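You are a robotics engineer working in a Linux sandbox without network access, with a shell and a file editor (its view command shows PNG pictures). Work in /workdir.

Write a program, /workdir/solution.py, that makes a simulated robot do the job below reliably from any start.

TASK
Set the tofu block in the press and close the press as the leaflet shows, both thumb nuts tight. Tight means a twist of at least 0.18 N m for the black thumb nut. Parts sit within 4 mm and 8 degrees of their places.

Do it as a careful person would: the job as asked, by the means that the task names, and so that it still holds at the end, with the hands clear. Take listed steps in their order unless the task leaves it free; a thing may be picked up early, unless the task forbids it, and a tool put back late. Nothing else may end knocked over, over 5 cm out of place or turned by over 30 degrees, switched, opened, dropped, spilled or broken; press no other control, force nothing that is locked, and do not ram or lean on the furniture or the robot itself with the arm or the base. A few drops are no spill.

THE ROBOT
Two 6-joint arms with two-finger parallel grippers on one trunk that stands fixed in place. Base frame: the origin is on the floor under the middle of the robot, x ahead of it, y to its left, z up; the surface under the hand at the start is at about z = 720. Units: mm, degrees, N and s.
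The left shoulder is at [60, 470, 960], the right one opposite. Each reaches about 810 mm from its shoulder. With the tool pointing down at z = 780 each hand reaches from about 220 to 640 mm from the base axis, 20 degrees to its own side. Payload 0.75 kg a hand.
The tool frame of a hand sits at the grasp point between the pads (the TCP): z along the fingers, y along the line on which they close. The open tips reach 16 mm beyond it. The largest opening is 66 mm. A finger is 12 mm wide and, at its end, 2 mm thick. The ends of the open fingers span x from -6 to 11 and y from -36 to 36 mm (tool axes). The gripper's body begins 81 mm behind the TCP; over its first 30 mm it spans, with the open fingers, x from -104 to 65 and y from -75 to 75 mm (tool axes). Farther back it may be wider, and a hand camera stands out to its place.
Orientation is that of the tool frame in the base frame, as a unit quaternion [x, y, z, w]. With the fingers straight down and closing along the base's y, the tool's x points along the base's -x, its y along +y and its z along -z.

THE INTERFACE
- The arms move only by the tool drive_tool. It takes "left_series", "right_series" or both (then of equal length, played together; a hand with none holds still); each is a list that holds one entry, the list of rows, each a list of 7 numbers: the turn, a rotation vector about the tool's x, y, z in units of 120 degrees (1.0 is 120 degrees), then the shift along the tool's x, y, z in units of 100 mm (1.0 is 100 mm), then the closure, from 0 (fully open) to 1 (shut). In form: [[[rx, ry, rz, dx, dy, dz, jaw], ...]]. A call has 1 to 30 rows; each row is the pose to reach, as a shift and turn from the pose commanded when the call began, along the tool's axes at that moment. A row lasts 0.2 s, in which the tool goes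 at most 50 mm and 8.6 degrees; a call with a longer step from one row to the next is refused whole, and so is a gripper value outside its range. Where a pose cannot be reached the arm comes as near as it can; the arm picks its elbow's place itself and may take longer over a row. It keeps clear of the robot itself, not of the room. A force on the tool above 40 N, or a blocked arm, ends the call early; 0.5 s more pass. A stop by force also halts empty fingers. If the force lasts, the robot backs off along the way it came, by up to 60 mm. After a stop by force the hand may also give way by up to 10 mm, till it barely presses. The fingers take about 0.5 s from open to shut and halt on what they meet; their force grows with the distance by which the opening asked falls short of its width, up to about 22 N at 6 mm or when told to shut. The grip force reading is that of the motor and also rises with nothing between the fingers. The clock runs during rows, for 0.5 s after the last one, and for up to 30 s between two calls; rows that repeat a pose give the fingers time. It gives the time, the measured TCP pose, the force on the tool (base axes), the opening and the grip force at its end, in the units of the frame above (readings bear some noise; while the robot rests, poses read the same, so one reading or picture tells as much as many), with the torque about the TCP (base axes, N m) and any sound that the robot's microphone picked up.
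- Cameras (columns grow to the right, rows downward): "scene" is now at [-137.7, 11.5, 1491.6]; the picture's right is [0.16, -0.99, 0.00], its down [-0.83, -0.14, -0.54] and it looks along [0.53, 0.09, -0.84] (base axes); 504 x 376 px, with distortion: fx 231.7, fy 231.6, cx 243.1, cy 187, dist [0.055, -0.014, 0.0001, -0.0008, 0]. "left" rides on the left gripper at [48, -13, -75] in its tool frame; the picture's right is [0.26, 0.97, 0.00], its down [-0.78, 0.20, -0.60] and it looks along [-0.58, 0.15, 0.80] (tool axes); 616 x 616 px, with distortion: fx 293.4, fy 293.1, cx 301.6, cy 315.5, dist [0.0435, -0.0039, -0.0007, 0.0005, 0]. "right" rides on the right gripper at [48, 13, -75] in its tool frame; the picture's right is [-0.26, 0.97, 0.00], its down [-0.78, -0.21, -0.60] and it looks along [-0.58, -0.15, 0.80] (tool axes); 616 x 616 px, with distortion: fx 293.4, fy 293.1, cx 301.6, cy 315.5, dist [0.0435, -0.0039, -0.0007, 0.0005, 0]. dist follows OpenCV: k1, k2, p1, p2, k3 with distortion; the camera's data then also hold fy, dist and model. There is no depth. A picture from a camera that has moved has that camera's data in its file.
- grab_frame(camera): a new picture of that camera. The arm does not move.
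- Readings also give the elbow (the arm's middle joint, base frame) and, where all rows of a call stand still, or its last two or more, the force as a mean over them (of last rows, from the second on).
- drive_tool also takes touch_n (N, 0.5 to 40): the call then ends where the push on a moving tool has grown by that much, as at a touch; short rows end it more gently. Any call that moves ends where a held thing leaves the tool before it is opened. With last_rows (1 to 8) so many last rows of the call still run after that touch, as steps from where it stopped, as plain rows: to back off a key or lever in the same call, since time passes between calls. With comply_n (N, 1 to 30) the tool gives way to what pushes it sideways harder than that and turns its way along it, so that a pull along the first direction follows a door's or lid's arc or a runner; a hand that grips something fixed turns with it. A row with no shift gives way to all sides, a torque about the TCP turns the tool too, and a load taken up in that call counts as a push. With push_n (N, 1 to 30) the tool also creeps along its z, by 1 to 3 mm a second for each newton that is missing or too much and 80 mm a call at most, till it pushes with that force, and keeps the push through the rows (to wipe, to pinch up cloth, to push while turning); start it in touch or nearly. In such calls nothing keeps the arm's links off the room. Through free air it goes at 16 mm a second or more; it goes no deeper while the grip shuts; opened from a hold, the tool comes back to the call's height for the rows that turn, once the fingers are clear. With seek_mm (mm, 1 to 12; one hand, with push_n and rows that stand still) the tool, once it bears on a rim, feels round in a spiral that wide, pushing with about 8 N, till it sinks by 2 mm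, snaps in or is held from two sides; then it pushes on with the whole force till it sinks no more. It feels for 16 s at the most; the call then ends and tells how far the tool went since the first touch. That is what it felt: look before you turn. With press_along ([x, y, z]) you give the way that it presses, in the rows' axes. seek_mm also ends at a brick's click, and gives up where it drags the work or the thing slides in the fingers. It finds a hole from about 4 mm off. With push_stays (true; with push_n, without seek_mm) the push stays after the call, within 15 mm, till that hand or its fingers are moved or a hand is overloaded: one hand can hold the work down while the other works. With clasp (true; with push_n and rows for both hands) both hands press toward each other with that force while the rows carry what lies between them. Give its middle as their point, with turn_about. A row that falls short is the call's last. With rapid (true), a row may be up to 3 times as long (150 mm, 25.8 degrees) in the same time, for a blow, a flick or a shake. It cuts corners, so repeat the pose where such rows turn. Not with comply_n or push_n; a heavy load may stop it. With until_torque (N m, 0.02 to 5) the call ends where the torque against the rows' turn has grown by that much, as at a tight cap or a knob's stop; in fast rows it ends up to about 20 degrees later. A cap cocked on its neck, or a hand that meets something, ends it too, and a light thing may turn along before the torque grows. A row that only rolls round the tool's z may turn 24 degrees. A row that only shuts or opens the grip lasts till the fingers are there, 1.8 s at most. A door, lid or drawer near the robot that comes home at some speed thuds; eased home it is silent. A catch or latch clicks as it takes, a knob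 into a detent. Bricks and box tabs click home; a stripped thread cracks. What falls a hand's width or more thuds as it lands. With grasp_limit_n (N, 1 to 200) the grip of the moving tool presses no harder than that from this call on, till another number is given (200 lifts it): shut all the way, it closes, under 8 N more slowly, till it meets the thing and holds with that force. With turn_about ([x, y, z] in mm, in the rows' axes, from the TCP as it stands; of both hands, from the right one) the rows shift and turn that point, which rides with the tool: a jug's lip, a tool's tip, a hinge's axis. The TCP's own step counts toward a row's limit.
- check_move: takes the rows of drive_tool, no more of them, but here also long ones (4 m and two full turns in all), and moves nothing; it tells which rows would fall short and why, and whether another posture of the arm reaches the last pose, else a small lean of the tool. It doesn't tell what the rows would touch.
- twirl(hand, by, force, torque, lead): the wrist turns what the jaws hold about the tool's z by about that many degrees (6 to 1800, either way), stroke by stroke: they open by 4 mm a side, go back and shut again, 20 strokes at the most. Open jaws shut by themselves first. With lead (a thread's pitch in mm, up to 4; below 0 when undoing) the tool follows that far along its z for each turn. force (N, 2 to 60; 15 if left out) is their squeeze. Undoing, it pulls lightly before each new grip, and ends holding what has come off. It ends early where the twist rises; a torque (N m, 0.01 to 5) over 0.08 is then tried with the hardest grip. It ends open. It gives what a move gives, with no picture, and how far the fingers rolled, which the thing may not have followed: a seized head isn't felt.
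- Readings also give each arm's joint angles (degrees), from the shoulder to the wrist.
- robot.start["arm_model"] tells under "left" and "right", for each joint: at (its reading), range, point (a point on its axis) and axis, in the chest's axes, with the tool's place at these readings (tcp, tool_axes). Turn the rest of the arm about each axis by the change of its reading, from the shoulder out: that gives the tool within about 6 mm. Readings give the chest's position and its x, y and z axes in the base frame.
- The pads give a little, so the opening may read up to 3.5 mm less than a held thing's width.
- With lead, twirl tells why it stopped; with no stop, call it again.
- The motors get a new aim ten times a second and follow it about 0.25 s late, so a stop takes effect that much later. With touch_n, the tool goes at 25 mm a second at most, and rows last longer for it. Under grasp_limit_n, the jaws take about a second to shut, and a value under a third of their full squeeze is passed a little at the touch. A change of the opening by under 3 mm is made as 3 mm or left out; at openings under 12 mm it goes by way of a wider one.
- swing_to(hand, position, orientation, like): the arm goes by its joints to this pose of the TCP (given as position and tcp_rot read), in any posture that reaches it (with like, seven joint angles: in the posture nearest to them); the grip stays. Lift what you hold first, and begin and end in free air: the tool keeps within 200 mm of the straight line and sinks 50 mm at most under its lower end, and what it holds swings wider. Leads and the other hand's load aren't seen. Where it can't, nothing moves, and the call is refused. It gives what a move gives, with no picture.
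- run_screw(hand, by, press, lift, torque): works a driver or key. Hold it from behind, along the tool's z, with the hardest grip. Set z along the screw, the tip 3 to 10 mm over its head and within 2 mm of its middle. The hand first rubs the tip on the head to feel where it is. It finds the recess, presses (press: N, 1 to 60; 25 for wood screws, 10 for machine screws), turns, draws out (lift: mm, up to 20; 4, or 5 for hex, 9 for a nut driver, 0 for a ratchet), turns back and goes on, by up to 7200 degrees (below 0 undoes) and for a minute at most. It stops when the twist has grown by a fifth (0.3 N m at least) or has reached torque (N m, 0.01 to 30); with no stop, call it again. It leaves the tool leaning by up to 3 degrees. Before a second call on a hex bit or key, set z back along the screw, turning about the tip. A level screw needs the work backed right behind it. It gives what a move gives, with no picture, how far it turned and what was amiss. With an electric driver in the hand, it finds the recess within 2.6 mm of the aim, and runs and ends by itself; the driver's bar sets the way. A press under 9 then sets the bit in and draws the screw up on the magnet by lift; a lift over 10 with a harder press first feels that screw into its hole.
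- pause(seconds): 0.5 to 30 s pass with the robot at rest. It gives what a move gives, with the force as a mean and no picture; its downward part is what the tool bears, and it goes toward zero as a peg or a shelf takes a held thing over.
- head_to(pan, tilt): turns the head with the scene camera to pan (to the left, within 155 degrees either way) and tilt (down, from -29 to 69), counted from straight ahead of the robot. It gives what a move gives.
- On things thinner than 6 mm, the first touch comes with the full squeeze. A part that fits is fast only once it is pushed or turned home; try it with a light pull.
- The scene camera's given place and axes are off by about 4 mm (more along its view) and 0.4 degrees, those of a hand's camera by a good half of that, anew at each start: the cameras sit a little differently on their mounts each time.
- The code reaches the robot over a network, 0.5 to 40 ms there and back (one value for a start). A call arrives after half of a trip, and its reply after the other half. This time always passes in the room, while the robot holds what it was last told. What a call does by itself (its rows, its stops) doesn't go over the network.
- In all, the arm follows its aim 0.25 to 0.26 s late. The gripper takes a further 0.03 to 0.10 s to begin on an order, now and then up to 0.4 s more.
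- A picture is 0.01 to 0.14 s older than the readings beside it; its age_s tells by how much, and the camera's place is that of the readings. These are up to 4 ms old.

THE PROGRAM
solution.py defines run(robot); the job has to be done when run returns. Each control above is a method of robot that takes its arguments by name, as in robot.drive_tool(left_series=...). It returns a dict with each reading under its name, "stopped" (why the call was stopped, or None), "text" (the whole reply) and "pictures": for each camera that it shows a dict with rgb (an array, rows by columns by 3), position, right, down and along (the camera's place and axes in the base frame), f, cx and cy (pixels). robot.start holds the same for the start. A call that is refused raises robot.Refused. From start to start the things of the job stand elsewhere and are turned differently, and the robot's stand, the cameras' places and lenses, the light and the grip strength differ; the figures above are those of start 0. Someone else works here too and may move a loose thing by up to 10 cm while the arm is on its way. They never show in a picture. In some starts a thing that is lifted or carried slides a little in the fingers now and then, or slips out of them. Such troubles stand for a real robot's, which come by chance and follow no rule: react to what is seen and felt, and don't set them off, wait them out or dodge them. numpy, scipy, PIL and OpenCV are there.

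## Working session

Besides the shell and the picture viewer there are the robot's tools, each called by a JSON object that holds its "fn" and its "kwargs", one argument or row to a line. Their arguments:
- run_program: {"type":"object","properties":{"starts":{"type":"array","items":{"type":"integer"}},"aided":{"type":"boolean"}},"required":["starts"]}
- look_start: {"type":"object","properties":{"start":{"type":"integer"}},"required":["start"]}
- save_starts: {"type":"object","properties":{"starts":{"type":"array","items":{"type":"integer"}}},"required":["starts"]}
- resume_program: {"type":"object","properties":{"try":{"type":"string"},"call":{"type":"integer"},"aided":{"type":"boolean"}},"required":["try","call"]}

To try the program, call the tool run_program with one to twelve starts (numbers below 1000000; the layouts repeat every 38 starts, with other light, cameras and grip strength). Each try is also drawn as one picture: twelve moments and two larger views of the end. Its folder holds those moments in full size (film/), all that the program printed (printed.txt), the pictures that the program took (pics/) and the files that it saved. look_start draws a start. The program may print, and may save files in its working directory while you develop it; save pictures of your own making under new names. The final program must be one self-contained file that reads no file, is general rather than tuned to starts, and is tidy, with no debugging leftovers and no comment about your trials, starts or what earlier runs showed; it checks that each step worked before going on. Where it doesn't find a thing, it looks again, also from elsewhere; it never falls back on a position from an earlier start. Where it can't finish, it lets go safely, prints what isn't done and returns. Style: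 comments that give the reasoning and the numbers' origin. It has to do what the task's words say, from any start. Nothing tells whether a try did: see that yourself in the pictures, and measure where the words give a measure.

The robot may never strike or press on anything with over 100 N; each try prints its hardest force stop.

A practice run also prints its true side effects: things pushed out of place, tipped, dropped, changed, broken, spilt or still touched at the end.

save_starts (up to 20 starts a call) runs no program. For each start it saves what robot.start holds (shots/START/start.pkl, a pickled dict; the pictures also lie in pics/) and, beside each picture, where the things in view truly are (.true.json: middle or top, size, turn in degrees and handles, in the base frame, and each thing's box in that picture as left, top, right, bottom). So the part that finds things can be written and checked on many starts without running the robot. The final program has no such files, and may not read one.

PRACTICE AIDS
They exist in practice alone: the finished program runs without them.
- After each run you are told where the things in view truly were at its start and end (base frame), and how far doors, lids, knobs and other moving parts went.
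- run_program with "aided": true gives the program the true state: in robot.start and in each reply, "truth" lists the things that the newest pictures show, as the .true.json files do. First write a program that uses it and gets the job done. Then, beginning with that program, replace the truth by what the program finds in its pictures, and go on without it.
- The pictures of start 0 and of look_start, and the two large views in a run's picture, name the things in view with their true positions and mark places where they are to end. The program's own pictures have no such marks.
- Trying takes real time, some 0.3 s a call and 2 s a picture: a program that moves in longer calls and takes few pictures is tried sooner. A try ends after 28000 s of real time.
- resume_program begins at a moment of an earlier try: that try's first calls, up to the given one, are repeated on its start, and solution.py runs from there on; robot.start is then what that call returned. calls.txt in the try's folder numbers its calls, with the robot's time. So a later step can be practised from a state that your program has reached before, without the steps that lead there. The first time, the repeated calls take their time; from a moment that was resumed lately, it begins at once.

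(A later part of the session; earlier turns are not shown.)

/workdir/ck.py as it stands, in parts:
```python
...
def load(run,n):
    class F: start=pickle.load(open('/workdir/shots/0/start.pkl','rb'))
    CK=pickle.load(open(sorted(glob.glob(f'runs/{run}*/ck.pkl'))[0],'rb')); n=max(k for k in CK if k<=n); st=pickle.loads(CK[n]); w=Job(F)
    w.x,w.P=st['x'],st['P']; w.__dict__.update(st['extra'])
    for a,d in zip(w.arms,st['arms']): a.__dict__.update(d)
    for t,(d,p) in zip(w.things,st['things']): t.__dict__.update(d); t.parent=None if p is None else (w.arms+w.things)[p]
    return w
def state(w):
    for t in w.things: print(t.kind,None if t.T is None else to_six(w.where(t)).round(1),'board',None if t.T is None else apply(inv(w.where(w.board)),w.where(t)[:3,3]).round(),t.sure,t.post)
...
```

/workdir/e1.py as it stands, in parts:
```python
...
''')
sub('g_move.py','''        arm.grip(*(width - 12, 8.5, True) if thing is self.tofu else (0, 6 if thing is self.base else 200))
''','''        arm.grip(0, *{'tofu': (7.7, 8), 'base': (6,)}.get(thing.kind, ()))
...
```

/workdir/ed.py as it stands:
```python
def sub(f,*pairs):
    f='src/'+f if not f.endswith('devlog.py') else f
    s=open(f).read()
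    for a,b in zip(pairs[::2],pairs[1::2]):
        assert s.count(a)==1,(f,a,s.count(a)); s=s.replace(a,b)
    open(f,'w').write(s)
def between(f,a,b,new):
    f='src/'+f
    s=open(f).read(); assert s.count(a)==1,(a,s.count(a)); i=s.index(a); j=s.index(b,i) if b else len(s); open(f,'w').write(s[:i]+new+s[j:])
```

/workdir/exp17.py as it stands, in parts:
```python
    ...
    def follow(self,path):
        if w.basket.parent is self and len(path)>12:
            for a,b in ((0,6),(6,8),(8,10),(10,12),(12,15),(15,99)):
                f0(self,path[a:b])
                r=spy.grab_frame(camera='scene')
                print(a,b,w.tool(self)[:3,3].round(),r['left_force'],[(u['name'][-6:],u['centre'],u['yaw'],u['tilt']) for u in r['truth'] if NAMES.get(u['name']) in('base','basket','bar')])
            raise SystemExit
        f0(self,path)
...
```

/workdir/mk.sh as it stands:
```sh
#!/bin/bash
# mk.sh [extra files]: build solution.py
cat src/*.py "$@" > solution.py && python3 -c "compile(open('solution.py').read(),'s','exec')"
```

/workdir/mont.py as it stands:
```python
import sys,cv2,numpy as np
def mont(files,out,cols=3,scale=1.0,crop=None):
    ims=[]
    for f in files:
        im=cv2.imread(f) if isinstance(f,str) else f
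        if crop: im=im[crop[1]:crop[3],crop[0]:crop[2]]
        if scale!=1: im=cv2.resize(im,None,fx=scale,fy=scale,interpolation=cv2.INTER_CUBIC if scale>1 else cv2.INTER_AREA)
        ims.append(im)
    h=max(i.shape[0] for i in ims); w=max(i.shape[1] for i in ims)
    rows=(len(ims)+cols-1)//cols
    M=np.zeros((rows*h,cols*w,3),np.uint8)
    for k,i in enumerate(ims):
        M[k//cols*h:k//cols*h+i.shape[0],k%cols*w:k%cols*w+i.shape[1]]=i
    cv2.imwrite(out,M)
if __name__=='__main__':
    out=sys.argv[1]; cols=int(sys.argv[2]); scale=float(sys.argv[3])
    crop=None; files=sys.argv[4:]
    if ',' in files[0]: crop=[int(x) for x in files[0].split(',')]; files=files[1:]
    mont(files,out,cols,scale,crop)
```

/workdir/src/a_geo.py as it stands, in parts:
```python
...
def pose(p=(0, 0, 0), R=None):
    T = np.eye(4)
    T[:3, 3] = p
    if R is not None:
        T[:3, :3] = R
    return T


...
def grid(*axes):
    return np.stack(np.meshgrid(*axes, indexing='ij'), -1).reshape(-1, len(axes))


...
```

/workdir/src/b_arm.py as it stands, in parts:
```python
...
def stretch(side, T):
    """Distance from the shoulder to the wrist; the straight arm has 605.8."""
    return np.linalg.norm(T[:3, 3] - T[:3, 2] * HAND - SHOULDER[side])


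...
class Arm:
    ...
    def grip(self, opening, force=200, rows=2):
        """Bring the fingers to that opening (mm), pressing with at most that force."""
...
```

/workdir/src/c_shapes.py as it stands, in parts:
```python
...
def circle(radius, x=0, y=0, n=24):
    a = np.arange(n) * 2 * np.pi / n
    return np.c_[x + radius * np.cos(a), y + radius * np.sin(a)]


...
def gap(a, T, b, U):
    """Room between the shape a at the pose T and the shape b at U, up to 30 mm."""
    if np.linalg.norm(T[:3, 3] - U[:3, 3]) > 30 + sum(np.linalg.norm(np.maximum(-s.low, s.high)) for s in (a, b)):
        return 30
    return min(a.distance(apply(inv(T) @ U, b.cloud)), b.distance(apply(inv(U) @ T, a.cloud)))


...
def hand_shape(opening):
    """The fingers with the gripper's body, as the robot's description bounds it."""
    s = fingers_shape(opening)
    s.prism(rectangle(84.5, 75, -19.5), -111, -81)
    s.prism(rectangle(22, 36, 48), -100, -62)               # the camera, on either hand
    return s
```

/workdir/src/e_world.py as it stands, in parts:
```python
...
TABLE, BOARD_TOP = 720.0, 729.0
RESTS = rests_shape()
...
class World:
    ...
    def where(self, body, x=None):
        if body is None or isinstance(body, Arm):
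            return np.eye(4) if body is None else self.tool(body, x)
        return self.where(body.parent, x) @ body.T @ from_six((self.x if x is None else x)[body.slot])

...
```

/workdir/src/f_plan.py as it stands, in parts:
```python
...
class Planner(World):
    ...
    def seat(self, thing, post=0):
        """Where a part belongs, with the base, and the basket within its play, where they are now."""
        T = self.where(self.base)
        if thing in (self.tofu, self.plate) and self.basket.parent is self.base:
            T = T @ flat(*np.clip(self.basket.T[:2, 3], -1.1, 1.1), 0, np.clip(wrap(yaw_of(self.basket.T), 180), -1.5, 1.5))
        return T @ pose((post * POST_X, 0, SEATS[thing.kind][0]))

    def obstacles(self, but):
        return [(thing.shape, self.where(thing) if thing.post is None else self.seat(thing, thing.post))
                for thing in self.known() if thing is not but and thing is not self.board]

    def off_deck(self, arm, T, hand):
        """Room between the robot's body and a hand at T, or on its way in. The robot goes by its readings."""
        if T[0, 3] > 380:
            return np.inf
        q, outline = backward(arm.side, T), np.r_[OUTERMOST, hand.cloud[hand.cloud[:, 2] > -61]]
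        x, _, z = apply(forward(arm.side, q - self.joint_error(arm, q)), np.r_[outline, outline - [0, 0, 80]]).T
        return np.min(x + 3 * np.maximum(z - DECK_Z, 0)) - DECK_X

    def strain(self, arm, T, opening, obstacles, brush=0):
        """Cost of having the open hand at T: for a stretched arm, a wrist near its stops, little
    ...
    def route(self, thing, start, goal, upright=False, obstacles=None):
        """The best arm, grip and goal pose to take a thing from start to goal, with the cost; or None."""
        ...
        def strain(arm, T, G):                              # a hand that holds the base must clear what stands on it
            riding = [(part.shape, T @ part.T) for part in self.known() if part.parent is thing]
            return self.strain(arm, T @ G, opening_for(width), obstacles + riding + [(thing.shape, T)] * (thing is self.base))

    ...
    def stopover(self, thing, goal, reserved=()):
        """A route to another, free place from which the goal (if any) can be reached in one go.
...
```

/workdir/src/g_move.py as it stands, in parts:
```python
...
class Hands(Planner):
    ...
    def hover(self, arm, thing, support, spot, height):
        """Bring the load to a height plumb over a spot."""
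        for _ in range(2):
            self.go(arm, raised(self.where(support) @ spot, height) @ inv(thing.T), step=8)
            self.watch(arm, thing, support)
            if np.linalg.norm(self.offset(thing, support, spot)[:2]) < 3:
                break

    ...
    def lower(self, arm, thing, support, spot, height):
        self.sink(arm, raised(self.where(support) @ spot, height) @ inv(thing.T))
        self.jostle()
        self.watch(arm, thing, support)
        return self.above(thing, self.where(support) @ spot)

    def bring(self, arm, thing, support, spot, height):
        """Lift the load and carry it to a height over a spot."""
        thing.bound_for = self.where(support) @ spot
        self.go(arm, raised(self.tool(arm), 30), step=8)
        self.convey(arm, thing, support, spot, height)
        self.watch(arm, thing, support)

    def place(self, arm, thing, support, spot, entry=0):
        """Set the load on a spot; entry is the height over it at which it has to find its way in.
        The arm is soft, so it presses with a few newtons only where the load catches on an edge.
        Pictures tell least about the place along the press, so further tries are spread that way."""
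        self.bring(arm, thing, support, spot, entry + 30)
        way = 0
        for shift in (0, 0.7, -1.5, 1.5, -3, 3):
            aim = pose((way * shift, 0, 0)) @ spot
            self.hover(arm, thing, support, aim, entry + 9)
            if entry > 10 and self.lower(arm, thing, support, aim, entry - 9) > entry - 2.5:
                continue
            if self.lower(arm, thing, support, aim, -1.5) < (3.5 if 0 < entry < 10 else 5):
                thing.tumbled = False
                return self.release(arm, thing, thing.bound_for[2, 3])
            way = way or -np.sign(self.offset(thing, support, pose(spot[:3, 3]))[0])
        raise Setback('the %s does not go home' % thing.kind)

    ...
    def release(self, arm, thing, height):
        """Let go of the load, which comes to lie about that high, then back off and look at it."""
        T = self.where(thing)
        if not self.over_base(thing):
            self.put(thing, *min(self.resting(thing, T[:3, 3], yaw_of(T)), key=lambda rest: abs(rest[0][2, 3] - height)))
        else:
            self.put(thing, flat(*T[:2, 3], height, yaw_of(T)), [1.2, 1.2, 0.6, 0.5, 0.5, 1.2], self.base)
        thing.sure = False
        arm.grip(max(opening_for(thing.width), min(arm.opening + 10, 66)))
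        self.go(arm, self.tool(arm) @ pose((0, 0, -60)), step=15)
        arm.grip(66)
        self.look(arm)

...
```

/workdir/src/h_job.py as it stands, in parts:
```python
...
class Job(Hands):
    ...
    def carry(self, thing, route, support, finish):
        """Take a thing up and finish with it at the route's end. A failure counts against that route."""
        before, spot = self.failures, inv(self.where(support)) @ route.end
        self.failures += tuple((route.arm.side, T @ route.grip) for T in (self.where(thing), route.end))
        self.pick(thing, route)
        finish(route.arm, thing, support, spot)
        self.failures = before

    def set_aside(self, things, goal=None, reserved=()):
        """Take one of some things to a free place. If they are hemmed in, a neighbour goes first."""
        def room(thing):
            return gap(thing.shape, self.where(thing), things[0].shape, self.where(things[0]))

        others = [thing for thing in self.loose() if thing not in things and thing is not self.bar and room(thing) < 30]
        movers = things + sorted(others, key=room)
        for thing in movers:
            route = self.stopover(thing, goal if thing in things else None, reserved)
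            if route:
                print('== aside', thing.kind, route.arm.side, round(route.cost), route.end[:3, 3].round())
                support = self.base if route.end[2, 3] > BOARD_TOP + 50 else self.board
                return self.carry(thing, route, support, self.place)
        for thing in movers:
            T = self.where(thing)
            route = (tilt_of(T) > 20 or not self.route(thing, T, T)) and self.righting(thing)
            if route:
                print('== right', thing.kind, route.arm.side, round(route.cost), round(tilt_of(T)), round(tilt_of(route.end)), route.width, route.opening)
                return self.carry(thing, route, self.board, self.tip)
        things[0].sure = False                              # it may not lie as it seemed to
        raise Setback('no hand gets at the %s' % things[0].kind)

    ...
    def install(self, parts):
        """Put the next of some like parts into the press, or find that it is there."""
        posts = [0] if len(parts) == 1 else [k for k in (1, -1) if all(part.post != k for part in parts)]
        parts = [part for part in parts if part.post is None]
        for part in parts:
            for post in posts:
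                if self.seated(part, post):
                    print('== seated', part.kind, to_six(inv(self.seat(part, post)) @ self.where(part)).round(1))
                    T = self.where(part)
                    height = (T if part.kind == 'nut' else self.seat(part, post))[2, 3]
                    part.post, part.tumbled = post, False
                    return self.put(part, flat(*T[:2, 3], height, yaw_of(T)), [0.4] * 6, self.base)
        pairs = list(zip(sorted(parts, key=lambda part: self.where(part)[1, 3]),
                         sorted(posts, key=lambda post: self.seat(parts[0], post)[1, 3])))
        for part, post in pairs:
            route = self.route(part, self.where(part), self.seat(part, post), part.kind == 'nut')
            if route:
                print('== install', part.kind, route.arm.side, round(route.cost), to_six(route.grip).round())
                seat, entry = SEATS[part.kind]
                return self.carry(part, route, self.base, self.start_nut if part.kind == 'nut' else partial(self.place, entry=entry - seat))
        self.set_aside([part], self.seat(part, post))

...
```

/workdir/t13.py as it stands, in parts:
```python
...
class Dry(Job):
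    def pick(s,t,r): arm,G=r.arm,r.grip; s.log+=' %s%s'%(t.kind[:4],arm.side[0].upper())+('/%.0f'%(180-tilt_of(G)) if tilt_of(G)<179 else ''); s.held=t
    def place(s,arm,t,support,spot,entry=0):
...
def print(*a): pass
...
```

```bash
cd /workdir && cat src/c_shapes.py
```

```text
# ---------------------------------------------------------------- what the things look like

# Each frame has its origin in the middle of the thing's underside, x along its length.
# The sizes were measured in pictures of the hand cameras.
POST_X, POST_TOP, FLOOR = 76.0, 107.0, 6.0
FOOT = 0.6                                                  # where a lower edge shows, in its own shadow

# Colour by which a thing differs from the grey around it (weights of red, green, blue).
GREEN, WOOD, CREAM = (-0.5, 1, -0.5), (0.7, 0, -0.7), (0.6, 0.5, -0.8)
LIGHT, DARK = (0.33, 0.33, 0.33), (-0.33, -0.33, -0.33)


def rectangle(half_x, half_y, x=0, y=0):
    return np.array([[1, 1], [-1, 1], [-1, -1], [1, -1]]) * [half_x, half_y] + np.array([x, y], float)


def circle(radius, x=0, y=0, n=24):
    a = np.arange(n) * 2 * np.pi / n
    return np.c_[x + radius * np.cos(a), y + radius * np.sin(a)]


def rounded(half_x, half_y, radius):
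    arc = np.r_[circle(radius, n=16), [[radius, 0]]]
    return np.concatenate([corner + arc[4 * k:4 * k + 5]
                           for k, corner in enumerate(rectangle(half_x - radius, half_y - radius))])


def level(outline, z):
    return np.c_[outline, np.full(len(outline), float(z))]


class Shape:
    """Sharp edges, round rods (whose outline depends on the view) and the convex solids that hide them."""

    def __init__(self, tone, toned_below=np.inf, shaded_below=-np.inf):
        self.tone, self.toned_below, self.shaded_below = np.array(tone, float), toned_below, shaded_below
        self.lines, self.rods, self.solids = [], [], []
        self.planes, self.firsts = np.zeros((0, 4)), []

    def path(self, points):
        points = np.array(points, float)
        self.lines += zip(points[:-1], points[1:])

    def loop(self, outline, z):
        self.path(level(np.r_[outline, outline[:1]], z))

    def rod(self, a, b, radius):
        self.rods.append((np.array(a, float), np.array(b, float), radius))

    def hull(self, points):
        self.solids.append(np.array(points, float))
        self.firsts.append(len(self.planes))
        self.planes = np.r_[self.planes, np.unique(ConvexHull(points).equations.round(5), axis=0)]
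        corners = np.concatenate(self.solids)
        self.low, self.high = corners.min(0), corners.max(0)

    def prism(self, outline, z0, z1):
        self.hull(np.r_[level(outline, z0), level(outline, z1)])

    def box(self, outline, z0, z1, uprights=True):
        self.loop(outline, z0)
        self.loop(outline, z1)
        if uprights:
            self.lines += zip(level(outline, z0), level(outline, z1))
        self.prism(outline, z0, z1)

    def edges(self, eye):
        """Start and end of each edge, with the rods' outlines as seen from the eye."""
        outlines = []
        for a, b, radius in self.rods:
            axis = unit(b - a)
            toward = eye - a - axis * ((eye - a) @ axis)
            near = min(radius / np.linalg.norm(toward), 1.0)
            aside = np.cross(axis, unit(toward)) * np.sqrt(1 - near * near)
            outlines += [np.array([a, b]) + radius * (near * unit(toward) + k * aside) for k in (1, -1)]
        return np.array(self.lines + outlines)

    def cast(self, T, rays):
        """How far rays from the origin go till they hit the shape at the pose T."""
        eye, rays = inv(T)[:3, 3], rays @ T[:3, :3]
        middle = (self.low + self.high) / 2 - eye
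        near = middle @ middle - np.maximum(rays @ middle, 0) ** 2 < np.sum((self.high - self.low) ** 2) / 4
        distance = np.full(len(rays), np.inf)
        if near.any():
            rate = rays[near] @ self.planes[:, :3].T + 1e-12
            t = -(self.planes[:, :3] @ eye + self.planes[:, 3]) / rate
            enter = np.maximum.reduceat(np.where(rate < 0, t, 0), self.firsts, axis=1)
            leave = np.minimum.reduceat(np.where(rate > 0, t, np.inf), self.firsts, axis=1)
            distance[near] = np.where(enter < leave, enter, np.inf).min(1)
        return distance

    def distance(self, points):
        """About how far the nearest of some points is from the solids (below 0: inside)."""
        points = points[np.all((points > self.low - 30) & (points < self.high + 30), axis=1)]
        return np.maximum.reduceat(points @ self.planes[:, :3].T + self.planes[:, 3], self.firsts, axis=1).min(initial=30)

    @cached_property
    def cloud(self):
        """Points about 4 mm apart along the solids' edges and across their faces."""
        points = []
        for solid in self.solids:
            for triangle in solid[ConvexHull(solid).simplices]:
                points += [np.linspace(a, b, 2 + int(np.linalg.norm(b - a) / 4)) for a, b in zip(triangle, triangle[[1, 2, 0]])]
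        points = np.concatenate(points)
        return points[np.unique((points / 3).round(), axis=0, return_index=True)[1]]


def gap(a, T, b, U):
    """Room between the shape a at the pose T and the shape b at U, up to 30 mm."""
    if np.linalg.norm(T[:3, 3] - U[:3, 3]) > 30 + sum(np.linalg.norm(np.maximum(-s.low, s.high)) for s in (a, b)):
        return 30
    return min(a.distance(apply(inv(T) @ U, b.cloud)), b.distance(apply(inv(U) @ T, a.cloud)))


def rests_shape():
    """The two rests of the cross bar, in the frame of the board on which they are fixed."""
    s = Shape(DARK)
    for x in (180, 270):
        s.box(rectangle(5, 30, x, 30), 9, 19)
    return s


def board_shape():
    s = rests_shape()
    s.box(rounded(340, 165, 16), 1.4, 9, uprights=False)
    return s


def base_shape():
    s = Shape(GREEN, toned_below=20)                        # the posts above that are steel
    outline, rim = rounded(100, 58, 8), 18.6
    s.loop(outline, 1)
    s.loop(outline, rim)
    s.loop(rounded(96.1, 54.1, 1.5), rim)
    s.prism(outline, 0, FLOOR)
    for k in (1, -1):
        s.prism(outline[k * outline[:, 0] > 95], 0, rim)
        s.prism(outline[k * outline[:, 1] > 53], 0, rim)
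        x = k * POST_X
        s.rod((x, 0, 14), (x, 0, 105), 4)
        s.loop(circle(3, x, n=12), 106)
        s.hull(np.r_[level(circle(3.9, x, n=12), 0), level(circle(3.9, x, n=12), 105), level(circle(3, x, n=12), 106)])
        s.loop(circle(7.7, x), 14)
        s.prism(circle(7.7, x, n=12), 0, 14)
        for a, b, *middle in ((2.9, 16, k * 57, 0), (10, 2.9, k * 34, 37), (10, 2.9, k * 34, -37)):       # the chamfered ribs
            s.box(rectangle(a, b, *middle), 6.5, 12.8)
            s.hull(np.r_[level(rectangle(a, b, *middle), 12.8), level(rectangle(a - 2, b - 2, *middle), 14.8)])
    return s


def basket_shape():
    s = Shape(LIGHT)
    wall, slot, sill, top = 2.85, 16.1, 14, 46
    s.loop(rectangle(53, 33), FOOT)
    s.lines += zip(level(rectangle(53, 33), FOOT), level(rectangle(53, 33), top))
    s.prism(rectangle(53, 33), FOOT, 4)
    for x in span(36, 18):                                  # the drain slots
        s.loop(rectangle(1.55, 21.9, x), 4)
    for k in (1, -1):
        s.prism(rectangle(wall / 2, 33, k * (53 - wall / 2)), FOOT, top)
        s.prism(rectangle(53, wall / 2, 0, k * (33 - wall / 2)), FOOT, sill)
        for j in (1, -1):
            s.prism(rectangle((53 - slot) / 2, wall / 2, k * (53 + slot) / 2, j * (33 - wall / 2)), FOOT, top)
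        for x, y in ((53, 33), (53 - wall, 33 - wall)):
            half = [(0, y, sill), (k * slot, y, sill), (k * slot, y, top), (k * x, y, top)]
            s.path(half + [(a, -b, c) for a, b, c in half[::-1]])
    return s


def tofu_shape(width=56):
    s = Shape(CREAM)
    r = 2.4
    corners = rectangle(48 - r, width / 2 - r)
    for a, b in zip(corners, np.roll(corners, -1, 0)):
        s.rod((*a, r), (*b, r), r)
        s.rod((*a, 36 - r), (*b, 36 - r), r)
        s.rod((*a, r), (*a, 36 - r), r)
    ways = grid(*[(-1, 0, 1)] * 3)
    s.hull((np.r_[level(corners, r), level(corners, 36 - r)][:, None] + r * unit(ways)).reshape(-1, 3))
    return s


def plate_shape():
    s = Shape(GREEN)
    s.box(rectangle(49.1, 29.1), 1, 6)
    s.box(rectangle(29.7, 7.7), 6, 27.3)
    return s


def bar_shape():
    s = Shape(WOOD)
    s.box(rectangle(94, 15), FOOT, 12)
    for k in (1, -1):
        s.loop(circle(5, k * POST_X), 12)
    return s


def collar_shape():
    s = Shape(LIGHT, shaded_below=9)                        # its wall may be darker than the table
    s.box(circle(12.08, n=32), FOOT, 10, uprights=False)
    s.loop(circle(4.5), 10)
    s.loop(circle(4.5), FOOT)
    s.rod((0, 0, FOOT), (0, 0, 10), 12.08)
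    return s


def nut_shape():
    """A knob with six lobes on a round boss; its x points at a dale between two lobes."""
    s = Shape(DARK)
    ring = circle(1, n=48)
    radius = 17 - 0.95 * np.cos(np.arange(48) * np.pi / 4)[:, None]
    s.loop(ring * radius, 8)
    s.loop(ring * radius, 20.7)
    s.loop(ring * (radius - 1.9), 23.2)
    s.loop(circle(11.7), FOOT)
    s.loop(circle(4.2), FOOT)
    s.rod((0, 0, FOOT), (0, 0, 8), 11.7)
    for x, y in circle(13, n=12)[1::2]:
        s.rod((x, y, 8), (x, y, 20.7), 5)
        s.hull(np.r_[level(circle(4.9, x, y, 12), 8), level(circle(4.9, x, y, 12), 20.7), level(circle(3, x, y, 12), 23.2)])
    s.hull(np.r_[level(circle(15.9), 8), level(circle(15.9), 20.7), level(circle(14), 23.2)])
    s.prism(circle(11.6), FOOT, 8)
    return s


def fingers_shape(opening):
    """Both fingers in the tool's frame: a thin wedge each, with a knuckle behind it."""
    s = Shape(DARK)
    tip, toe, heel = (8.07, 2.36, 15.75), (8.07, 0, 15.75), (-1.7, 0, 15.75)
    ridge, back = (18.28, 24.16, -35), (-23.76, 6.08, -45.2)
    wedge = [tip, toe, heel, ridge, (18.3, 5.5, -35), (-29, 7.4, -59), (-29, 27, -59), (18, 7.4, -59), (18, 27, -59)]
    knuckle = [(x, y, z) for y in (7, 27.5) for x, z in
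               ((18.5, -37), (25.2, -44.5), (27.3, -50), (26.5, -55), (19, -61), (18, -81), (-22, -81), (-22, -59))]
    for side in (1, -1):
        def placed(points):
            return (np.array(points, float) + [0, opening / 2, 0]) * [1, side, 1]

        s.path(placed([ridge, tip]))
        s.path(placed([toe, heel, back]))
        s.hull(placed(wedge))
        s.hull(placed(knuckle))
    return s


@cache
def hand_shape(opening):
    """The fingers with the gripper's body, as the robot's description bounds it."""
    s = fingers_shape(opening)
    s.prism(rectangle(84.5, 75, -19.5), -111, -81)
    s.prism(rectangle(22, 36, 48), -100, -62)               # the camera, on either hand
    return s
```

```bash
cd /workdir && cat src/d_see.py
```

```text
# ---------------------------------------------------------------- fitting a shape to a picture

class Picture:
    """A picture, with the poses (in the camera's frame) of all that may hide something in it."""

    def __init__(self, data):
        self.image = cv2.GaussianBlur(data['rgb'].astype(np.float32), (0, 0), 0.6)
        self.image *= 125 / np.percentile(self.image[::4, ::4], 60)
        self.log = np.log(self.image + 12)
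        some = self.log[::4, ::4].reshape(-1, 3)
        balanced = self.log - np.median(some - some.mean(1, keepdims=True), axis=0)
        self.hue = np.maximum(balanced.max(2) - balanced.min(2) - 0.12, 0)
        self.focal, self.centre = np.array([data['f'], data['fy']]), np.array([data['cx'], data['cy']])
        self.dist = data['dist']
        self.size = np.array(self.image.shape[1::-1])
        self.blocks, self.rises = [], {}

    def project(self, points):
        depth = np.maximum(points[..., 2], 1.0)
        x, y = np.clip(points[..., 0] / depth, -2, 2), np.clip(points[..., 1] / depth, -2, 2)
        k1, k2, p1, p2 = self.dist[:4]
        r2 = x * x + y * y
        gain = 1 + k1 * r2 + k2 * r2 * r2
        return self.centre + self.focal * np.stack([x * gain + 2 * p1 * x * y + p2 * (r2 + 2 * x * x),
                                                    y * gain + p1 * (r2 + 2 * y * y) + 2 * p2 * x * y], -1)

    def inside(self, pixels, margin=4):
        return np.all((pixels > margin) & (pixels < self.size - 1 - margin), axis=-1)

    def hidden(self, rays, tone=None):
        """How far the rays go till something else (of that colour) is in their way."""
        return np.min([np.full(len(rays), np.inf)] + [shape.cast(T, rays) for shape, T in self.blocks
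                                                      if tone is None or np.array_equal(tone, shape.tone)], axis=0)

    def samples(self, shape, T, gap=4):
        """Points on the edges that can be seen, about gap pixels apart: in the shape's frame, as
        pixels, with the edge's normal in the picture, whether it is part of the thing's outline, and
        the side (1, -1) to which the thing's colour should rise there (0 if there is no telling)."""
        edges = shape.edges(inv(T)[:3, 3])
        ends = apply(T, edges)
        length = np.linalg.norm(edges[:, 1] - edges[:, 0], axis=1) * self.focal[0] / np.maximum(ends[:, :, 2].mean(1), 60)
        total = np.cumsum(length)
        along = np.arange(gap / 2, total[-1], gap)
        which = np.searchsorted(total, along)
        way = edges[which, 1] - edges[which, 0]
        own = edges[which, 1] - way * ((total[which] - along) / length[which])[:, None]
        points = apply(T, own)
        keep = (points[:, 2] > 15) & self.inside(self.project(points))
        own, points, which, way = own[keep], points[keep], which[keep], unit(way[keep]) @ T[:3, :3].T
        pixels = self.project(points)
        normals = unit(self.project(points + 0.1 * way) - pixels)[:, ::-1] * [-1, 1]
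        aside = unit(np.cross(points, way))
        aside *= np.sign(np.sum((self.project(points + 0.1 * aside) - pixels) * normals, axis=1))[:, None]

        # A ray just to each side of the edge tells what lies there.
        distance = np.linalg.norm(points, axis=1)
        step = aside * np.maximum(0.35, distance / 400)[:, None]
        rays = unit(np.r_[points + step, points - step])
        wide = unit(np.r_[points + 4 * step, points - 4 * step])
        mine, others = shape.cast(T, rays).reshape(2, -1), self.hidden(wide).reshape(2, -1)
        beyond = mine.max(0) - distance
        keep = (others.min(0) > distance - 4) & (beyond > np.where(which < len(shape.lines), -0.8, 4))
        side = np.isfinite(mine[0]).astype(int) - np.isfinite(mine[1])
        on_like = np.isfinite(others) & (self.hidden(wide, shape.tone).reshape(2, -1) == others)
        toned = ~np.where(side > 0, on_like[1], on_like[0]) & (own[:, 2] < shape.toned_below)
        return own[keep], pixels[keep], normals[keep], side[keep] != 0, (side * toned)[keep]

    def feature(self, tone):
        """How much of a thing's colour each pixel has, whatever the strength of the light."""
        colour = self.log @ np.array(tone, np.float32)
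        return colour - self.hue if tone[0] == tone[1] == tone[2] else colour      # white and black have no hue

    def mottle(self, T, height):
        """How unevenly bright a palm's breadth about the pose T is, at some height over it."""
        pixels = self.project(apply(T, level(grid(span(36, 3), span(18, 3)), height)))
        columns, rows = np.clip(pixels, 0, self.size - 1).astype(int).T
        return np.ptp(np.percentile(self.log[rows, columns].mean(1), [10, 90]))

    def rates(self, T, own, normals):
        """How far edge points go along their normals in the picture as the shape shifts and turns."""
        points = apply(T, own)
        rate = normals * self.focal / points[:, 2:]
        rate = np.c_[rate, -np.sum(rate * points[:, :2], axis=1) / points[:, 2]] @ T[:3, :3]
        return np.c_[rate, np.radians(np.cross(own, rate))]

    def rise(self, tone, blur):
        """Which way a thing's colour rises at each pixel; of length 1 where it does so steeply."""
        key = (*tone, round(blur, 1))
        if key not in self.rises:
            smooth = cv2.GaussianBlur(self.feature(tone), (0, 0), blur)
            rise = np.dstack([cv2.Sobel(smooth, -1, 1, 0), cv2.Sobel(smooth, -1, 0, 1)]) * blur / 3
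            self.rises = dict([*self.rises.items()][-5:] + [(key, rise / (np.linalg.norm(rise, axis=2, keepdims=True) + 0.06))])
        return self.rises[key]

    def scan(self, shape, T, moves, blur, costs=0, plain=0):
        """Of some small moves from the pose T, the one that lays the shape's outline best on a rise
        of its colour, and its other edges, weighted by plain, on any step in brightness.
        Returns a score (1 at most) and the pose."""
        own, _, normals, _, side = self.samples(shape, T, 2 * blur)
        count = np.count_nonzero(side) + plain * np.count_nonzero(side == 0)
        if count < 5:
            return 0, None

        def across(which, tone):
            points = apply(T, own[which] + moves[:, None, :3] + np.cross(np.radians(moves[:, None, 3:]), own[which]))
            found = cv2.remap(self.rise(tone, blur), self.project(points).astype(np.float32), None, cv2.INTER_LINEAR)
            return np.sum(found * normals[which], axis=2)

        score = across(side != 0, shape.tone) @ side[side != 0] if side.any() else 0
        if plain and not side.all():
            score = score + plain * np.abs(across(side == 0, (0, 1, 0))).sum(1)
        score = score / (count + 3) - costs
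        return (score.max(), T @ from_six(moves[score.argmax()])) if score.max() > 0 else (0, None)

    def near(self, shape, T, spread, plain):
        """Scan for a shape about the pose T, as far as the covariance of that pose allows: along
        the four ways in which its doubt shows most in the picture, from coarse to fine."""
        own, _, normals, outline, _ = self.samples(shape, T, 5)
        if outline.sum() < 6:
            return None
        root = np.linalg.cholesky(spread)
        rates = self.rates(T, own, normals) @ root
        ways = np.linalg.svd(rates, full_matrices=False)[2][:4]
        pixels, ways = np.mean((rates @ ways.T) ** 4, axis=0) ** 0.25, ways @ root.T
        halves, centre = 3 * pixels + 1, np.zeros(4)
        while True:
            step = max(1.0, halves.max() / 12, halves.prod() ** 0.25 / 4)
            sigmas = centre + grid(*[span(half, step) for half in halves]) / pixels
            _, best = self.scan(shape, T, sigmas @ ways, 1.2 * step, 0.01 * np.sum(sigmas ** 2, axis=1), plain)
            if best is None or step < 1.6:
                return best
            centre = np.linalg.lstsq(ways.T, to_six(inv(T) @ best), rcond=None)[0]
            halves = np.minimum(halves, 2 * step)

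    def climb(self, shape, T, doubt):
        """Scan for a shape that may be off in all six ways, by ever smaller moves at random."""
        middle = pose((shape.low + shape.high) / 2)
        size = np.linalg.norm(shape.high - shape.low) * self.focal[0] / np.linalg.norm((T @ middle)[:3, 3])
        moves = np.random.default_rng(0).normal(size=(2000, 6)) * doubt
        moves[:, :3] -= np.cross(np.radians(moves[:, 3:]), middle[:3, 3])
        for scale in 0.8 ** np.arange(10):
            score, best = self.scan(shape, T, np.r_[moves * scale, np.zeros((1, 6))], max(0.8, 0.02 * size * scale), plain=0.5)
            T = T if best is None else best
        return T

    def strays(self, shape, T):
        """Share of the picture's edges within a shape's outline that none of its own explains."""
        points = apply(T, shape.cloud)
        slants = np.clip(points[:, :2] / points[:, 2:], -1.2, 1.2)
        rays = unit(level(grid(*[np.arange(a, b, 1.5 / self.focal[0]) for a, b in zip(slants.min(0), slants.max(0))]), 1))
        pixels = self.project(100 * rays[shape.cast(T, rays) < self.hidden(rays)])
        pixels = pixels[self.inside(pixels)]
        columns, rows = pixels.round().astype(int).T
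        steep = np.maximum(np.linalg.norm(self.rise((0, 1, 0), 1)[rows, columns], axis=1) - 0.5, 0)
        apart = KDTree(self.samples(shape, T, 2)[1]).query(pixels)[0]
        return steep @ (apart > 2.5 + 0.5 * self.focal[0] / points[:, 2].mean()) / (steep.sum() + 1)

    def snap(self, shape, pixels, normals, side, reach):
        """Offset along each normal to the likeliest edge in the picture, and whether there is one."""
        steps = np.arange(-reach - 1, reach + 1.01, 0.5)
        profile = 0
        for k in (-1, 0, 1):
            grid = (pixels + k * normals[:, ::-1] * [1, -1])[:, None] + steps[:, None] * normals[:, None]
            profile = profile + cv2.remap(self.image, grid.astype(np.float32), None, cv2.INTER_LINEAR,
                                          borderMode=cv2.BORDER_REPLICATE) / 3
        change = profile[:, 2:] - profile[:, :-2]
        toned = (np.log(profile[:, 2:] + 12) - np.log(profile[:, :-2] + 12)) @ shape.tone * side[:, None]
        strength = np.linalg.norm(change, axis=2)
        if np.ptp(shape.tone):
            strength += 100 * np.maximum(toned, 0)
        else:                                               # black or white: before a colour, the loss of hue tells as well
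            hue = cv2.remap(self.hue, (pixels[:, None] + steps[:, None] * normals[:, None]).astype(np.float32), None, cv2.INTER_LINEAR)
            toned = np.maximum(toned, (hue[:, :-2] - hue[:, 2:]) * side[:, None] - 0.03)
        a, b, c = strength[:, :-2], strength[:, 1:-1], strength[:, 2:]
        right_way = (side[:, None] == 0) | (toned[:, 1:-1] > 0.008)
        offset = steps[2:-2] + 0.25 * (a - c) / np.minimum(a - 2 * b + c, -1e-6)
        score = np.where((b >= a) & (b > c) & (b > 4.5) & right_way,
                         np.sqrt(b) * np.exp(-(np.clip(offset, -99, 99) / reach) ** 2), 0)
        best = np.arange(len(score)), score.argmax(1)
        return offset[best], score[best] > 0

    def fit(self, shape, expected, spread, T, reaches=(6, 4, 3, 2)):
        """Pose of a shape near T whose edges best match the picture, given where it is expected and the
        covariance of that. Also returns the information that the picture holds on the pose, and the
        share of the edges that matched. None if too little of it is in view."""
        stiffness = np.linalg.inv(spread)
        for reach in reaches:
            own, pixels, normals, outline, side = self.samples(shape, T, 3 if reach < 4 else 5)
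            if outline.sum() < 10:
                return None
            offset, found = self.snap(shape, pixels, normals, side * (own[:, 2] > shape.shaded_below), reach)
            if reach > 4:
                found &= outline
            goal = pixels + normals * (offset * found)[:, None]
            for _ in range(4):
                points = apply(T, own)
                miss = np.sum((self.project(points) - goal) * normals, axis=1)
                rate = self.rates(T, own, normals)
                # Neighbours err alike, so many points count less than their number; the shapes
                # are true to about 0.2 mm, which matters close by.
                weight = found / (1 + (miss / (0.25 * reach)) ** 2) / (0.5 + (0.2 * self.focal[0] / points[:, 2]) ** 2)
                weight *= 150 / (150 + found.sum())
                information = rate.T @ (rate * weight[:, None])
                T = T @ from_six(-np.linalg.solve(information + stiffness, rate.T @ (weight * miss)
                                                  + stiffness @ to_six(inv(expected) @ T)))
        good = found & (np.abs(miss) < 0.7 + 0.2 * self.focal[0] / points[:, 2])
        return T, information, 0.75 * good[outline].mean() + 0.25 * good.mean()

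    def match(self, shape, expected, spread):
        """The best of the fits from several starts. Long edges match wherever a thing lies along
        them, so each fit is also tried from where a fine scan along the thing's length leads."""
        fits, shifts = [], span(min(3 * np.sqrt(spread[0, 0]) + 1, 12), 0.4)
        for plain in (0.6, 0):
            start = self.near(shape, expected, spread, plain)
            first = start is not None and self.fit(shape, expected, spread, start)
            if first:
                _, slid = self.scan(shape, first[0], grid(shifts, [0], [0], [0], [0], [0]), 1, plain=1)
                moved = slid is not None and np.linalg.norm((slid - first[0])[:3, 3]) > 0.9
                fits += filter(None, [first, moved and self.fit(shape, expected, spread, slid, (3, 2))])
            if any(matched > 0.9 for *_, matched in fits):
                break
        return max(fits, key=lambda fit: fit[2], default=None)
```

```bash
cd /workdir && export OMP_NUM_THREADS=1 OPENBLAS_NUM_THREADS=1 && cat dev.py | head -20 && cat > t53.py <<'E'
from ck import *
w=load('037_start62',215); state(w)
c=w.collars[0] if w.collars[0].post is None else w.collars[1]
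post=[k for k in (1,-1) if all(p.post!=k for p in w.collars)][0]
r=w.route(c,w.where(c),w.seat(c,post)); print(r.cost,r.arm.side)
obs=w.obstacles(c)
print('start',w.strain(r.arm,w.where(c)@r.grip,44,obs),stretch(r.arm.side,w.where(c)@r.grip),'end',w.strain(r.arm,r.end@r.grip,44,obs),stretch(r.arm.side,r.end@r.grip))
T=w.where(c)@r.grip
print('rests',gap(hand_shape(44),T,RESTS,w.where(w.board)),'deck',w.off_deck(r.arm,T,hand_shape(44)),[(t.kind,round(gap(hand_shape(44),T,t.shape,w.where(t)),1)) for t in w.things])
t0=time.time(); d=w.stopover(c,w.seat(c,post)); print(d.cost,d.arm.side,d.end[:3,3],time.time()-t0)
E
python3 t53.py
```

```text
import pickle,glob,time,sys
for f in sorted(glob.glob('/workdir/src/*.py')):
    exec(compile(open(f).read(),f,'exec'))
np.set_printoptions(precision=2, suppress=True, linewidth=200)
from mont import mont
NAMES = {'tofu press base': 'base', 'press basket': 'basket', 'tofu block': 'tofu', 'pressing plate': 'plate', 'cross bar': 'bar', 'white collar': 'collar', 'black thumb nut': 'nut','grey prep board':'board'}
def truth_poses(truth):
    return [(NAMES[t['name']], flat(*t['centre'][:2], t['foot_top_z'][0], t['yaw'])) for t in truth if t['name'] in NAMES]
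def draw(pic, items, scale=1, gap=3):
    im = cv2.resize(np.clip(pic.image[:, :, ::-1],0,255).astype(np.uint8), None, fx=scale, fy=scale, interpolation=cv2.INTER_CUBIC)
    for k, (sh, T) in enumerate(items):
        pic.blocks=items[:k]+items[k+1:]
        own, uv, nr, outl, pol = pic.samples(sh, T, gap)
        for p, q in zip((uv + .5) * scale - .5, pol): cv2.circle(im, tuple(np.round(p * 16).astype(int)), 12, (0, 0, 255) if q else (255, 0, 0), -1, cv2.LINE_AA, 4)
    return im
base [441.9  39.7 729.6  -0.    0.   90.6] board [-19. -17.  10.] True None
board [458.6  20.6 719.5  -0.    0.  -90. ] board [0. 0. 0.] True None
bar [442.1  39.8 804.5   0.5  -0.2 -89.5] board [-19. -16.  85.] True 0
plate [443.2  38.7 778.1   0.9  -1.3  90.9] board [-18. -15.  59.] True 0
tofu [443.   39.9 740.3  -0.1  -0.1  90.7] board [-19. -16.  21.] True 0
basket [442.3  39.  736.   -0.7  -0.6 -89.2] board [-18. -16.  16.] True 0
nut [ 551.4 -219.5  728.7   -0.    -0.    33.7] board [240.  93.   9.] True None
nut [319.3 -50.5 728.7   0.    0.1  -3.1] board [  71. -139.    9.] True None
collar [ 328.4 -220.2  728.9   -0.1    0.     0.4] board [ 241. -130.    9.] True None
collar [ 442.9  -35.6  816.6   -0.    -0.  -134.6] board [ 56. -16.  97.] True -1
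107.29004551506108 right
start 3.148436306646397 333.66017727782315 end 63.641609208414685 595.0206314934329
rests 30.0 deck 77.174879969333 [('base', np.float64(30.0)), ('board', np.float64(0.9)), ('bar', np.float64(30.0)), ('plate', 30), ('tofu', 30), ('basket', 30), ('nut', np.float64(30.0)), ('nut', np.float64(30.0)), ('collar', np.float64(9.6)), ('collar', 30)]
17.187845268965575 right [326.58  20.65 728.53] 6.160938739776611
```

```bash
cd /workdir && rm -rf src_bak8 && cp -r src src_bak8 && cat > e2.py <<'E'
from ed import *
sub('g_move.py',
'''        The arm is soft, so it presses with a few newtons only where the load catches on an edge.
        Pictures tell least about the place along the press, so further tries are spread that way."""
        self.bring(arm, thing, support, spot, entry + 30)
        way = 0
        for shift in (0, 0.7, -1.5, 1.5, -3, 3):
            aim = pose((way * shift, 0, 0)) @ spot
            self.hover(arm, thing, support, aim, entry + 9)
            if entry > 10 and self.lower(arm, thing, support, aim, entry - 9) > entry - 2.5:
                continue
            if self.lower(arm, thing, support, aim, -1.5) < (3.5 if 0 < entry < 10 else 5):
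''',
'''        The arm is soft, so it presses with a few newtons only where the load catches on an edge.
        A hole finds its post from 1.5 mm off, so further tries go round it. At a shallow entry they
        are spread along the press, the way in which pictures tell least."""
        self.bring(arm, thing, support, spot, entry + 30)
        way = 0
        for shift in np.r_[np.zeros((2, 2)), circle(2, n=6)] if entry > 10 else grid([0, 0.7, -1.5, 1.5, -3, 3], [0]):
            aim = pose((*way * shift, 0)) @ spot
            self.hover(arm, thing, support, aim, entry + 9)
            caught = entry > 10 and self.lower(arm, thing, support, aim, entry - 9) > entry - 2.5
            if not caught and self.lower(arm, thing, support, aim, -1.5) < (3.5 if 0 < entry < 10 else 5):
''',
'''        thing.sure = False
        arm.grip(max(''',
'''        thing.sure = False
        if arm.push > 8:                                    # a fingertip may be on the ground, and would jam
            arm.follow([arm.q])
        arm.grip(max(''')
sub('h_job.py',
'''                print('== aside', thing.kind, route.arm.side, round(route.cost), route.end[:3, 3].round())
                support = self.base if route.end[2, 3] > BOARD_TOP + 50 else self.board
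                return self.carry(thing, route, support, self.place)
''',
'''                return self.set_down(thing, route)
''',
'''    def set_aside(self, things''',
'''    def set_down(self, thing, route):
        print('== aside', thing.kind, route.arm.side, round(route.cost), route.end[:3, 3].round())
        self.carry(thing, route, self.base if route.end[2, 3] > BOARD_TOP + 50 else self.board, self.place)

    def set_aside(self, things''',
'''part.kind == 'nut')
            if route:
''',
'''part.kind == 'nut')
            detour = route and route.cost > 50 and self.stopover(part, self.seat(part, post))
            if detour and detour.cost + 30 < route.cost:    # two easy moves are surer than an awkward one
                return self.set_down(part, detour)
            if route:
''')
E
python3 e2.py && ./mk.sh && sed -i 's/def pick(s,t,r): arm,G=r.arm,r.grip; s.log+=/def pick(s,t,r): arm,G=r.arm,r.grip; s.log+=(" [%d]"%r.cost if r.cost>42 else "")+/' t13.py && export OMP_NUM_THREADS=1 OPENBLAS_NUM_THREADS=1 && time python3 t13.py "range(38)"
```

```text
0 baseL/18>[439.  28.] baskL tofuL platL barR/18 collR [44] collR/30 nutR nutL 11s
1 platR/12>[ 335. -160.  729.] baseL/18>[399.  68.] baskL tofuL platR/18 barR/18 collR [55] collL/18 nutR nutR>[275. -52. 729.] nutL 31s
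2 collR>[ 263. -100.  729.] baseL/18>[439.  28.] baskL/6 tofuL platL barR/18 collR collL/18 nutR nutR>[299. -40. 729.] nutL 20s
3 platL/12>[519. 200. 729.] collL>[363. 176. 729.] [52] baseL/19>[435.  28.] baskL/6 tofuL platL barR/18 collR collL nutR nutR/24>[435.  50. 816.] nutL 11s
4 platL>[419. 346. 729.] collL>[311. 178. 729.] baseL/18>[415.  54.] baskL/18 tofuL platL barR/18 collR collL nutR/24>[299. -14. 729.] nutL nutR/12>[ 347. -122.  729.] nutR 14s
5 collL>[387. 176. 729.] [52] baseL/19>[435.  28.] baskL tofuL platL/18 barR/18 collR collL nutR nutR/18>[435.  28. 816.] nutL 9s
6 baseL/18>[439.  28.] baskL tofuL platL barR/18 collR/6 collL nutR nutR>[323. -28. 729.] nutL 10s
7 collR>[ 359. -136.  729.] baseL/18>[439.  28.] baskL tofuL platL barR/18 collR [44] collR/30 nutR nutR>[275. -52. 729.] nutL 19s
8 platR/6>[ 435. -256.  729.] tofuL>[423. 224. 729.] [52] baseL/19>[435.  28.] baskL tofuL platR/12 barR/18 collR collL/12 nutR/24>[435.  50. 816.] nutL nutR/12>[ 459. -280.  729.] nutR 11s
9 platL>[459. 200. 729.] [52] baseL/19>[435.  28.] baskL tofuL platL/6 barR/18 collR [44] collR/30 nutR/24>[435.  50. 816.] nutL nutR/6>[ 459. -280.  729.] nutR 8s
10 platL>[457. 296. 729.] baseL/18>[417. 100.] baskL tofuL platL barR/30 collR/12 collL/30 nutR/6>[325. -28. 729.] nutL nutR>[325. -28. 729.] nutL 18s
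11 nutR>[ 361. -136.  729.] nutL>[337. 296. 729.] baseL/18>[433.  28.] baskL tofuL platL barR/18 collR collL/12 nutR nutL 23s
12 platL>[419. 200. 729.] baseL/18>[439.  28.] baskL tofuL platL/6 barR/18 collR collL nutR nutR>[275. -52. 729.] nutL 19s
13 baskL tofuL platL barL/24 collR/18 [46] collL/18 nutR>[309. -24. 729.] nutL nutR>[321. -12. 729.] nutL 2s
14 nutL>[491. 332. 729.] baseL/18>[439.  28.] baskL tofuL platL barR/18 collR collL/18 nutR nutL 18s
15 baskL tofuL platL barL/24 collR/18 collL nutL nutL 1s
16 platL>[507. 212. 729.] collL/12>[579. 272. 729.] [52] baseL/19>[427.  20.] baskL tofuL platL barR/6 collR collL nutR nutR/18>[427.  42. 816.] nutL 13s
17 baseL/18>[439.  28.] baskL tofuL platL barR/18 collR collL nutR nutR>[323. -28. 729.] nutL 10s
18 collL>[407. 214. 729.] baseL/18>[415.  54.] baskL tofuL platL barR/18 collR collL/12 nutR nutR>[299. -38. 729.] nutL 11s
19 platL>[431. 346. 729.] baseL/18>[415.  54.] baskL tofuL platL barR/18 collR collL nutR nutL 8s
20 collR>[ 359. -110.  729.] baseL/18>[415.  54.] baskL tofuL platL barR/18 collR collL nutR nutL 9s
21 platL>[299. 188. 729.] baseL/18>[439.  28.] baskL tofuL platL barR/18 collR [44] collR/30 nutR nutR>[275. -52. 729.] nutL 19s
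22 platR/24>[ 361. -196.  729.] baseL/18>[433.  28.] baskL tofuL platR/12 barR/18 collR collL nutR nutL 17s
23 platR/8>[ 299. -208.  729.] collR>[ 287. -124.  729.] baseL/18>[439.  28.] baskL tofuL platR/18 barR/18 collR collL nutR nutL 28s
24 platL>[541. 188. 729.] baseL/18>[433.  28.] baskL/6 tofuL platL barR/18 collR [42] collR/30 nutR nutL 15s
25 platL>[299. 164. 729.] nutR/12>[ 347. -148.  729.] baseL/18>[439.  28.] baskL tofuL platL barR/18 collR collL/18 nutR nutL 27s
26 platL>[483. 272. 729.] collL>[411. 236. 729.] [52] baseL/19>[411.  92.] baskL tofuL platL barR/30 collR/6 collL/18 nutR/30>[411.  92. 816.] nutL nutR/24>[411.  70. 816.] nutL 14s
27 platR>[ 435. -256.  729.] [52] baseL/19>[435.  28.] baskL/12 tofuL platR/12 barR/18 collR collL/6 nutR nutR/24>[435.  50. 816.] nutL 8s
28 platL>[433. 200. 729.] collR>[ 409. -136.  729.] baseL/18>[433.  28.] baskL tofuL platL/6 barR/18 collR [42] collR/30 nutR nutR>[325. -28. 729.] nutL 23s
29 platL>[515. 296. 729.] baseL/18>[439.  28.] baskL tofuL platL barR/18 collR [44] collR/30 nutR nutL 18s
30 platL>[507. 296. 729.] nutR>[ 375. -148.  729.] [52] baseL/19>[435.  28.] baskL tofuL platL barR/18 collR [43] collR/30 nutR nutR/24>[435.  50. 816.] nutL 11s
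31 platL>[299. 164. 729.] baseL/18>[439.  28.] baskL tofuL platL barR/18 collR [44] collR/30 nutR nutL 19s
32 platL>[311. 188. 729.] baseL/18>[439.  28.] baskL tofuL platL barR/18 collR [44] collR/30 nutR nutL 19s
33 baseL/18>[439.  28.] baskL tofuL platL barR/18 collR [44] collR/30 nutR nutL 10s
34 platL>[567. 200. 729.] [52] baseL/19>[411.  60.] baskL tofuL platL barR/18 collR [49] collR/12>[363. -88. 729.] collL/24 nutR nutR/24>[411.  60. 816.] nutL 19s
35 baskL>[479. 236. 729.] collL>[347. 164. 729.] baseL/18>[439.  28.] baskL tofuL platL barR/18 collR collL nutR nutR>[299. -40. 729.] nutL 32s
36 platL/6>[507. 246. 729.] collL>[411. 282. 729.] [50] baseR/19>[435.  26.] baskL tofuL platL barR/18 collL/18 collL nutR nutR/12>[435.  26. 816.] nutL 14s
37 baseL/18>[413.  54.] baskL tofuL platL barR/18 collR collL/12 nutR/18>[261. -26. 729.] nutL nutR/12>[ 477. -206.  729.] nutR 9s
real	4m54.977s
user	9m31.318s
sys	0m3.570s
```

```bash
cd /workdir && diff -r src_bak8 src; ./mk.sh devlog.py && wc -l solution.py && ls runs | tail -3
```

```text
diff -r src_bak8/g_move.py src/g_move.py
192c192,193
<         Pictures tell least about the place along the press, so further tries are spread that way."""
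---
>         A hole finds its post from 1.5 mm off, so further tries go round it. At a shallow entry they
>         are spread along the press, the way in which pictures tell least."""
195,196c196,197
<         for shift in (0, 0.7, -1.5, 1.5, -3, 3):
<             aim = pose((way * shift, 0, 0)) @ spot
---
>         for shift in np.r_[np.zeros((2, 2)), circle(2, n=6)] if entry > 10 else grid([0, 0.7, -1.5, 1.5, -3, 3], [0]):
>             aim = pose((*way * shift, 0)) @ spot
198,200c199,200
<             if entry > 10 and self.lower(arm, thing, support, aim, entry - 9) > entry - 2.5:
<                 continue
<             if self.lower(arm, thing, support, aim, -1.5) < (3.5 if 0 < entry < 10 else 5):
---
>             caught = entry > 10 and self.lower(arm, thing, support, aim, entry - 9) > entry - 2.5
>             if not caught and self.lower(arm, thing, support, aim, -1.5) < (3.5 if 0 < entry < 10 else 5):
242a243,244
>         if arm.push > 8:                                    # a fingertip may be on the ground, and would jam
>             arm.follow([arm.q])
diff -r src_bak8/h_job.py src/h_job.py
72a73,76
>     def set_down(self, thing, route):
>         print('== aside', thing.kind, route.arm.side, round(route.cost), route.end[:3, 3].round())
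>         self.carry(thing, route, self.base if route.end[2, 3] > BOARD_TOP + 50 else self.board, self.place)
> 
83,85c87
<                 print('== aside', thing.kind, route.arm.side, round(route.cost), route.end[:3, 3].round())
<                 support = self.base if route.end[2, 3] > BOARD_TOP + 50 else self.board
<                 return self.carry(thing, route, support, self.place)
---
>                 return self.set_down(thing, route)
125a128,130
>             detour = route and route.cost > 50 and self.stopover(part, self.seat(part, post))
>             if detour and detour.cost + 30 < route.cost:    # two easy moves are surer than an awkward one
>                 return self.set_down(part, detour)
2081 solution.py
037_start59
037_start61
037_start62
```

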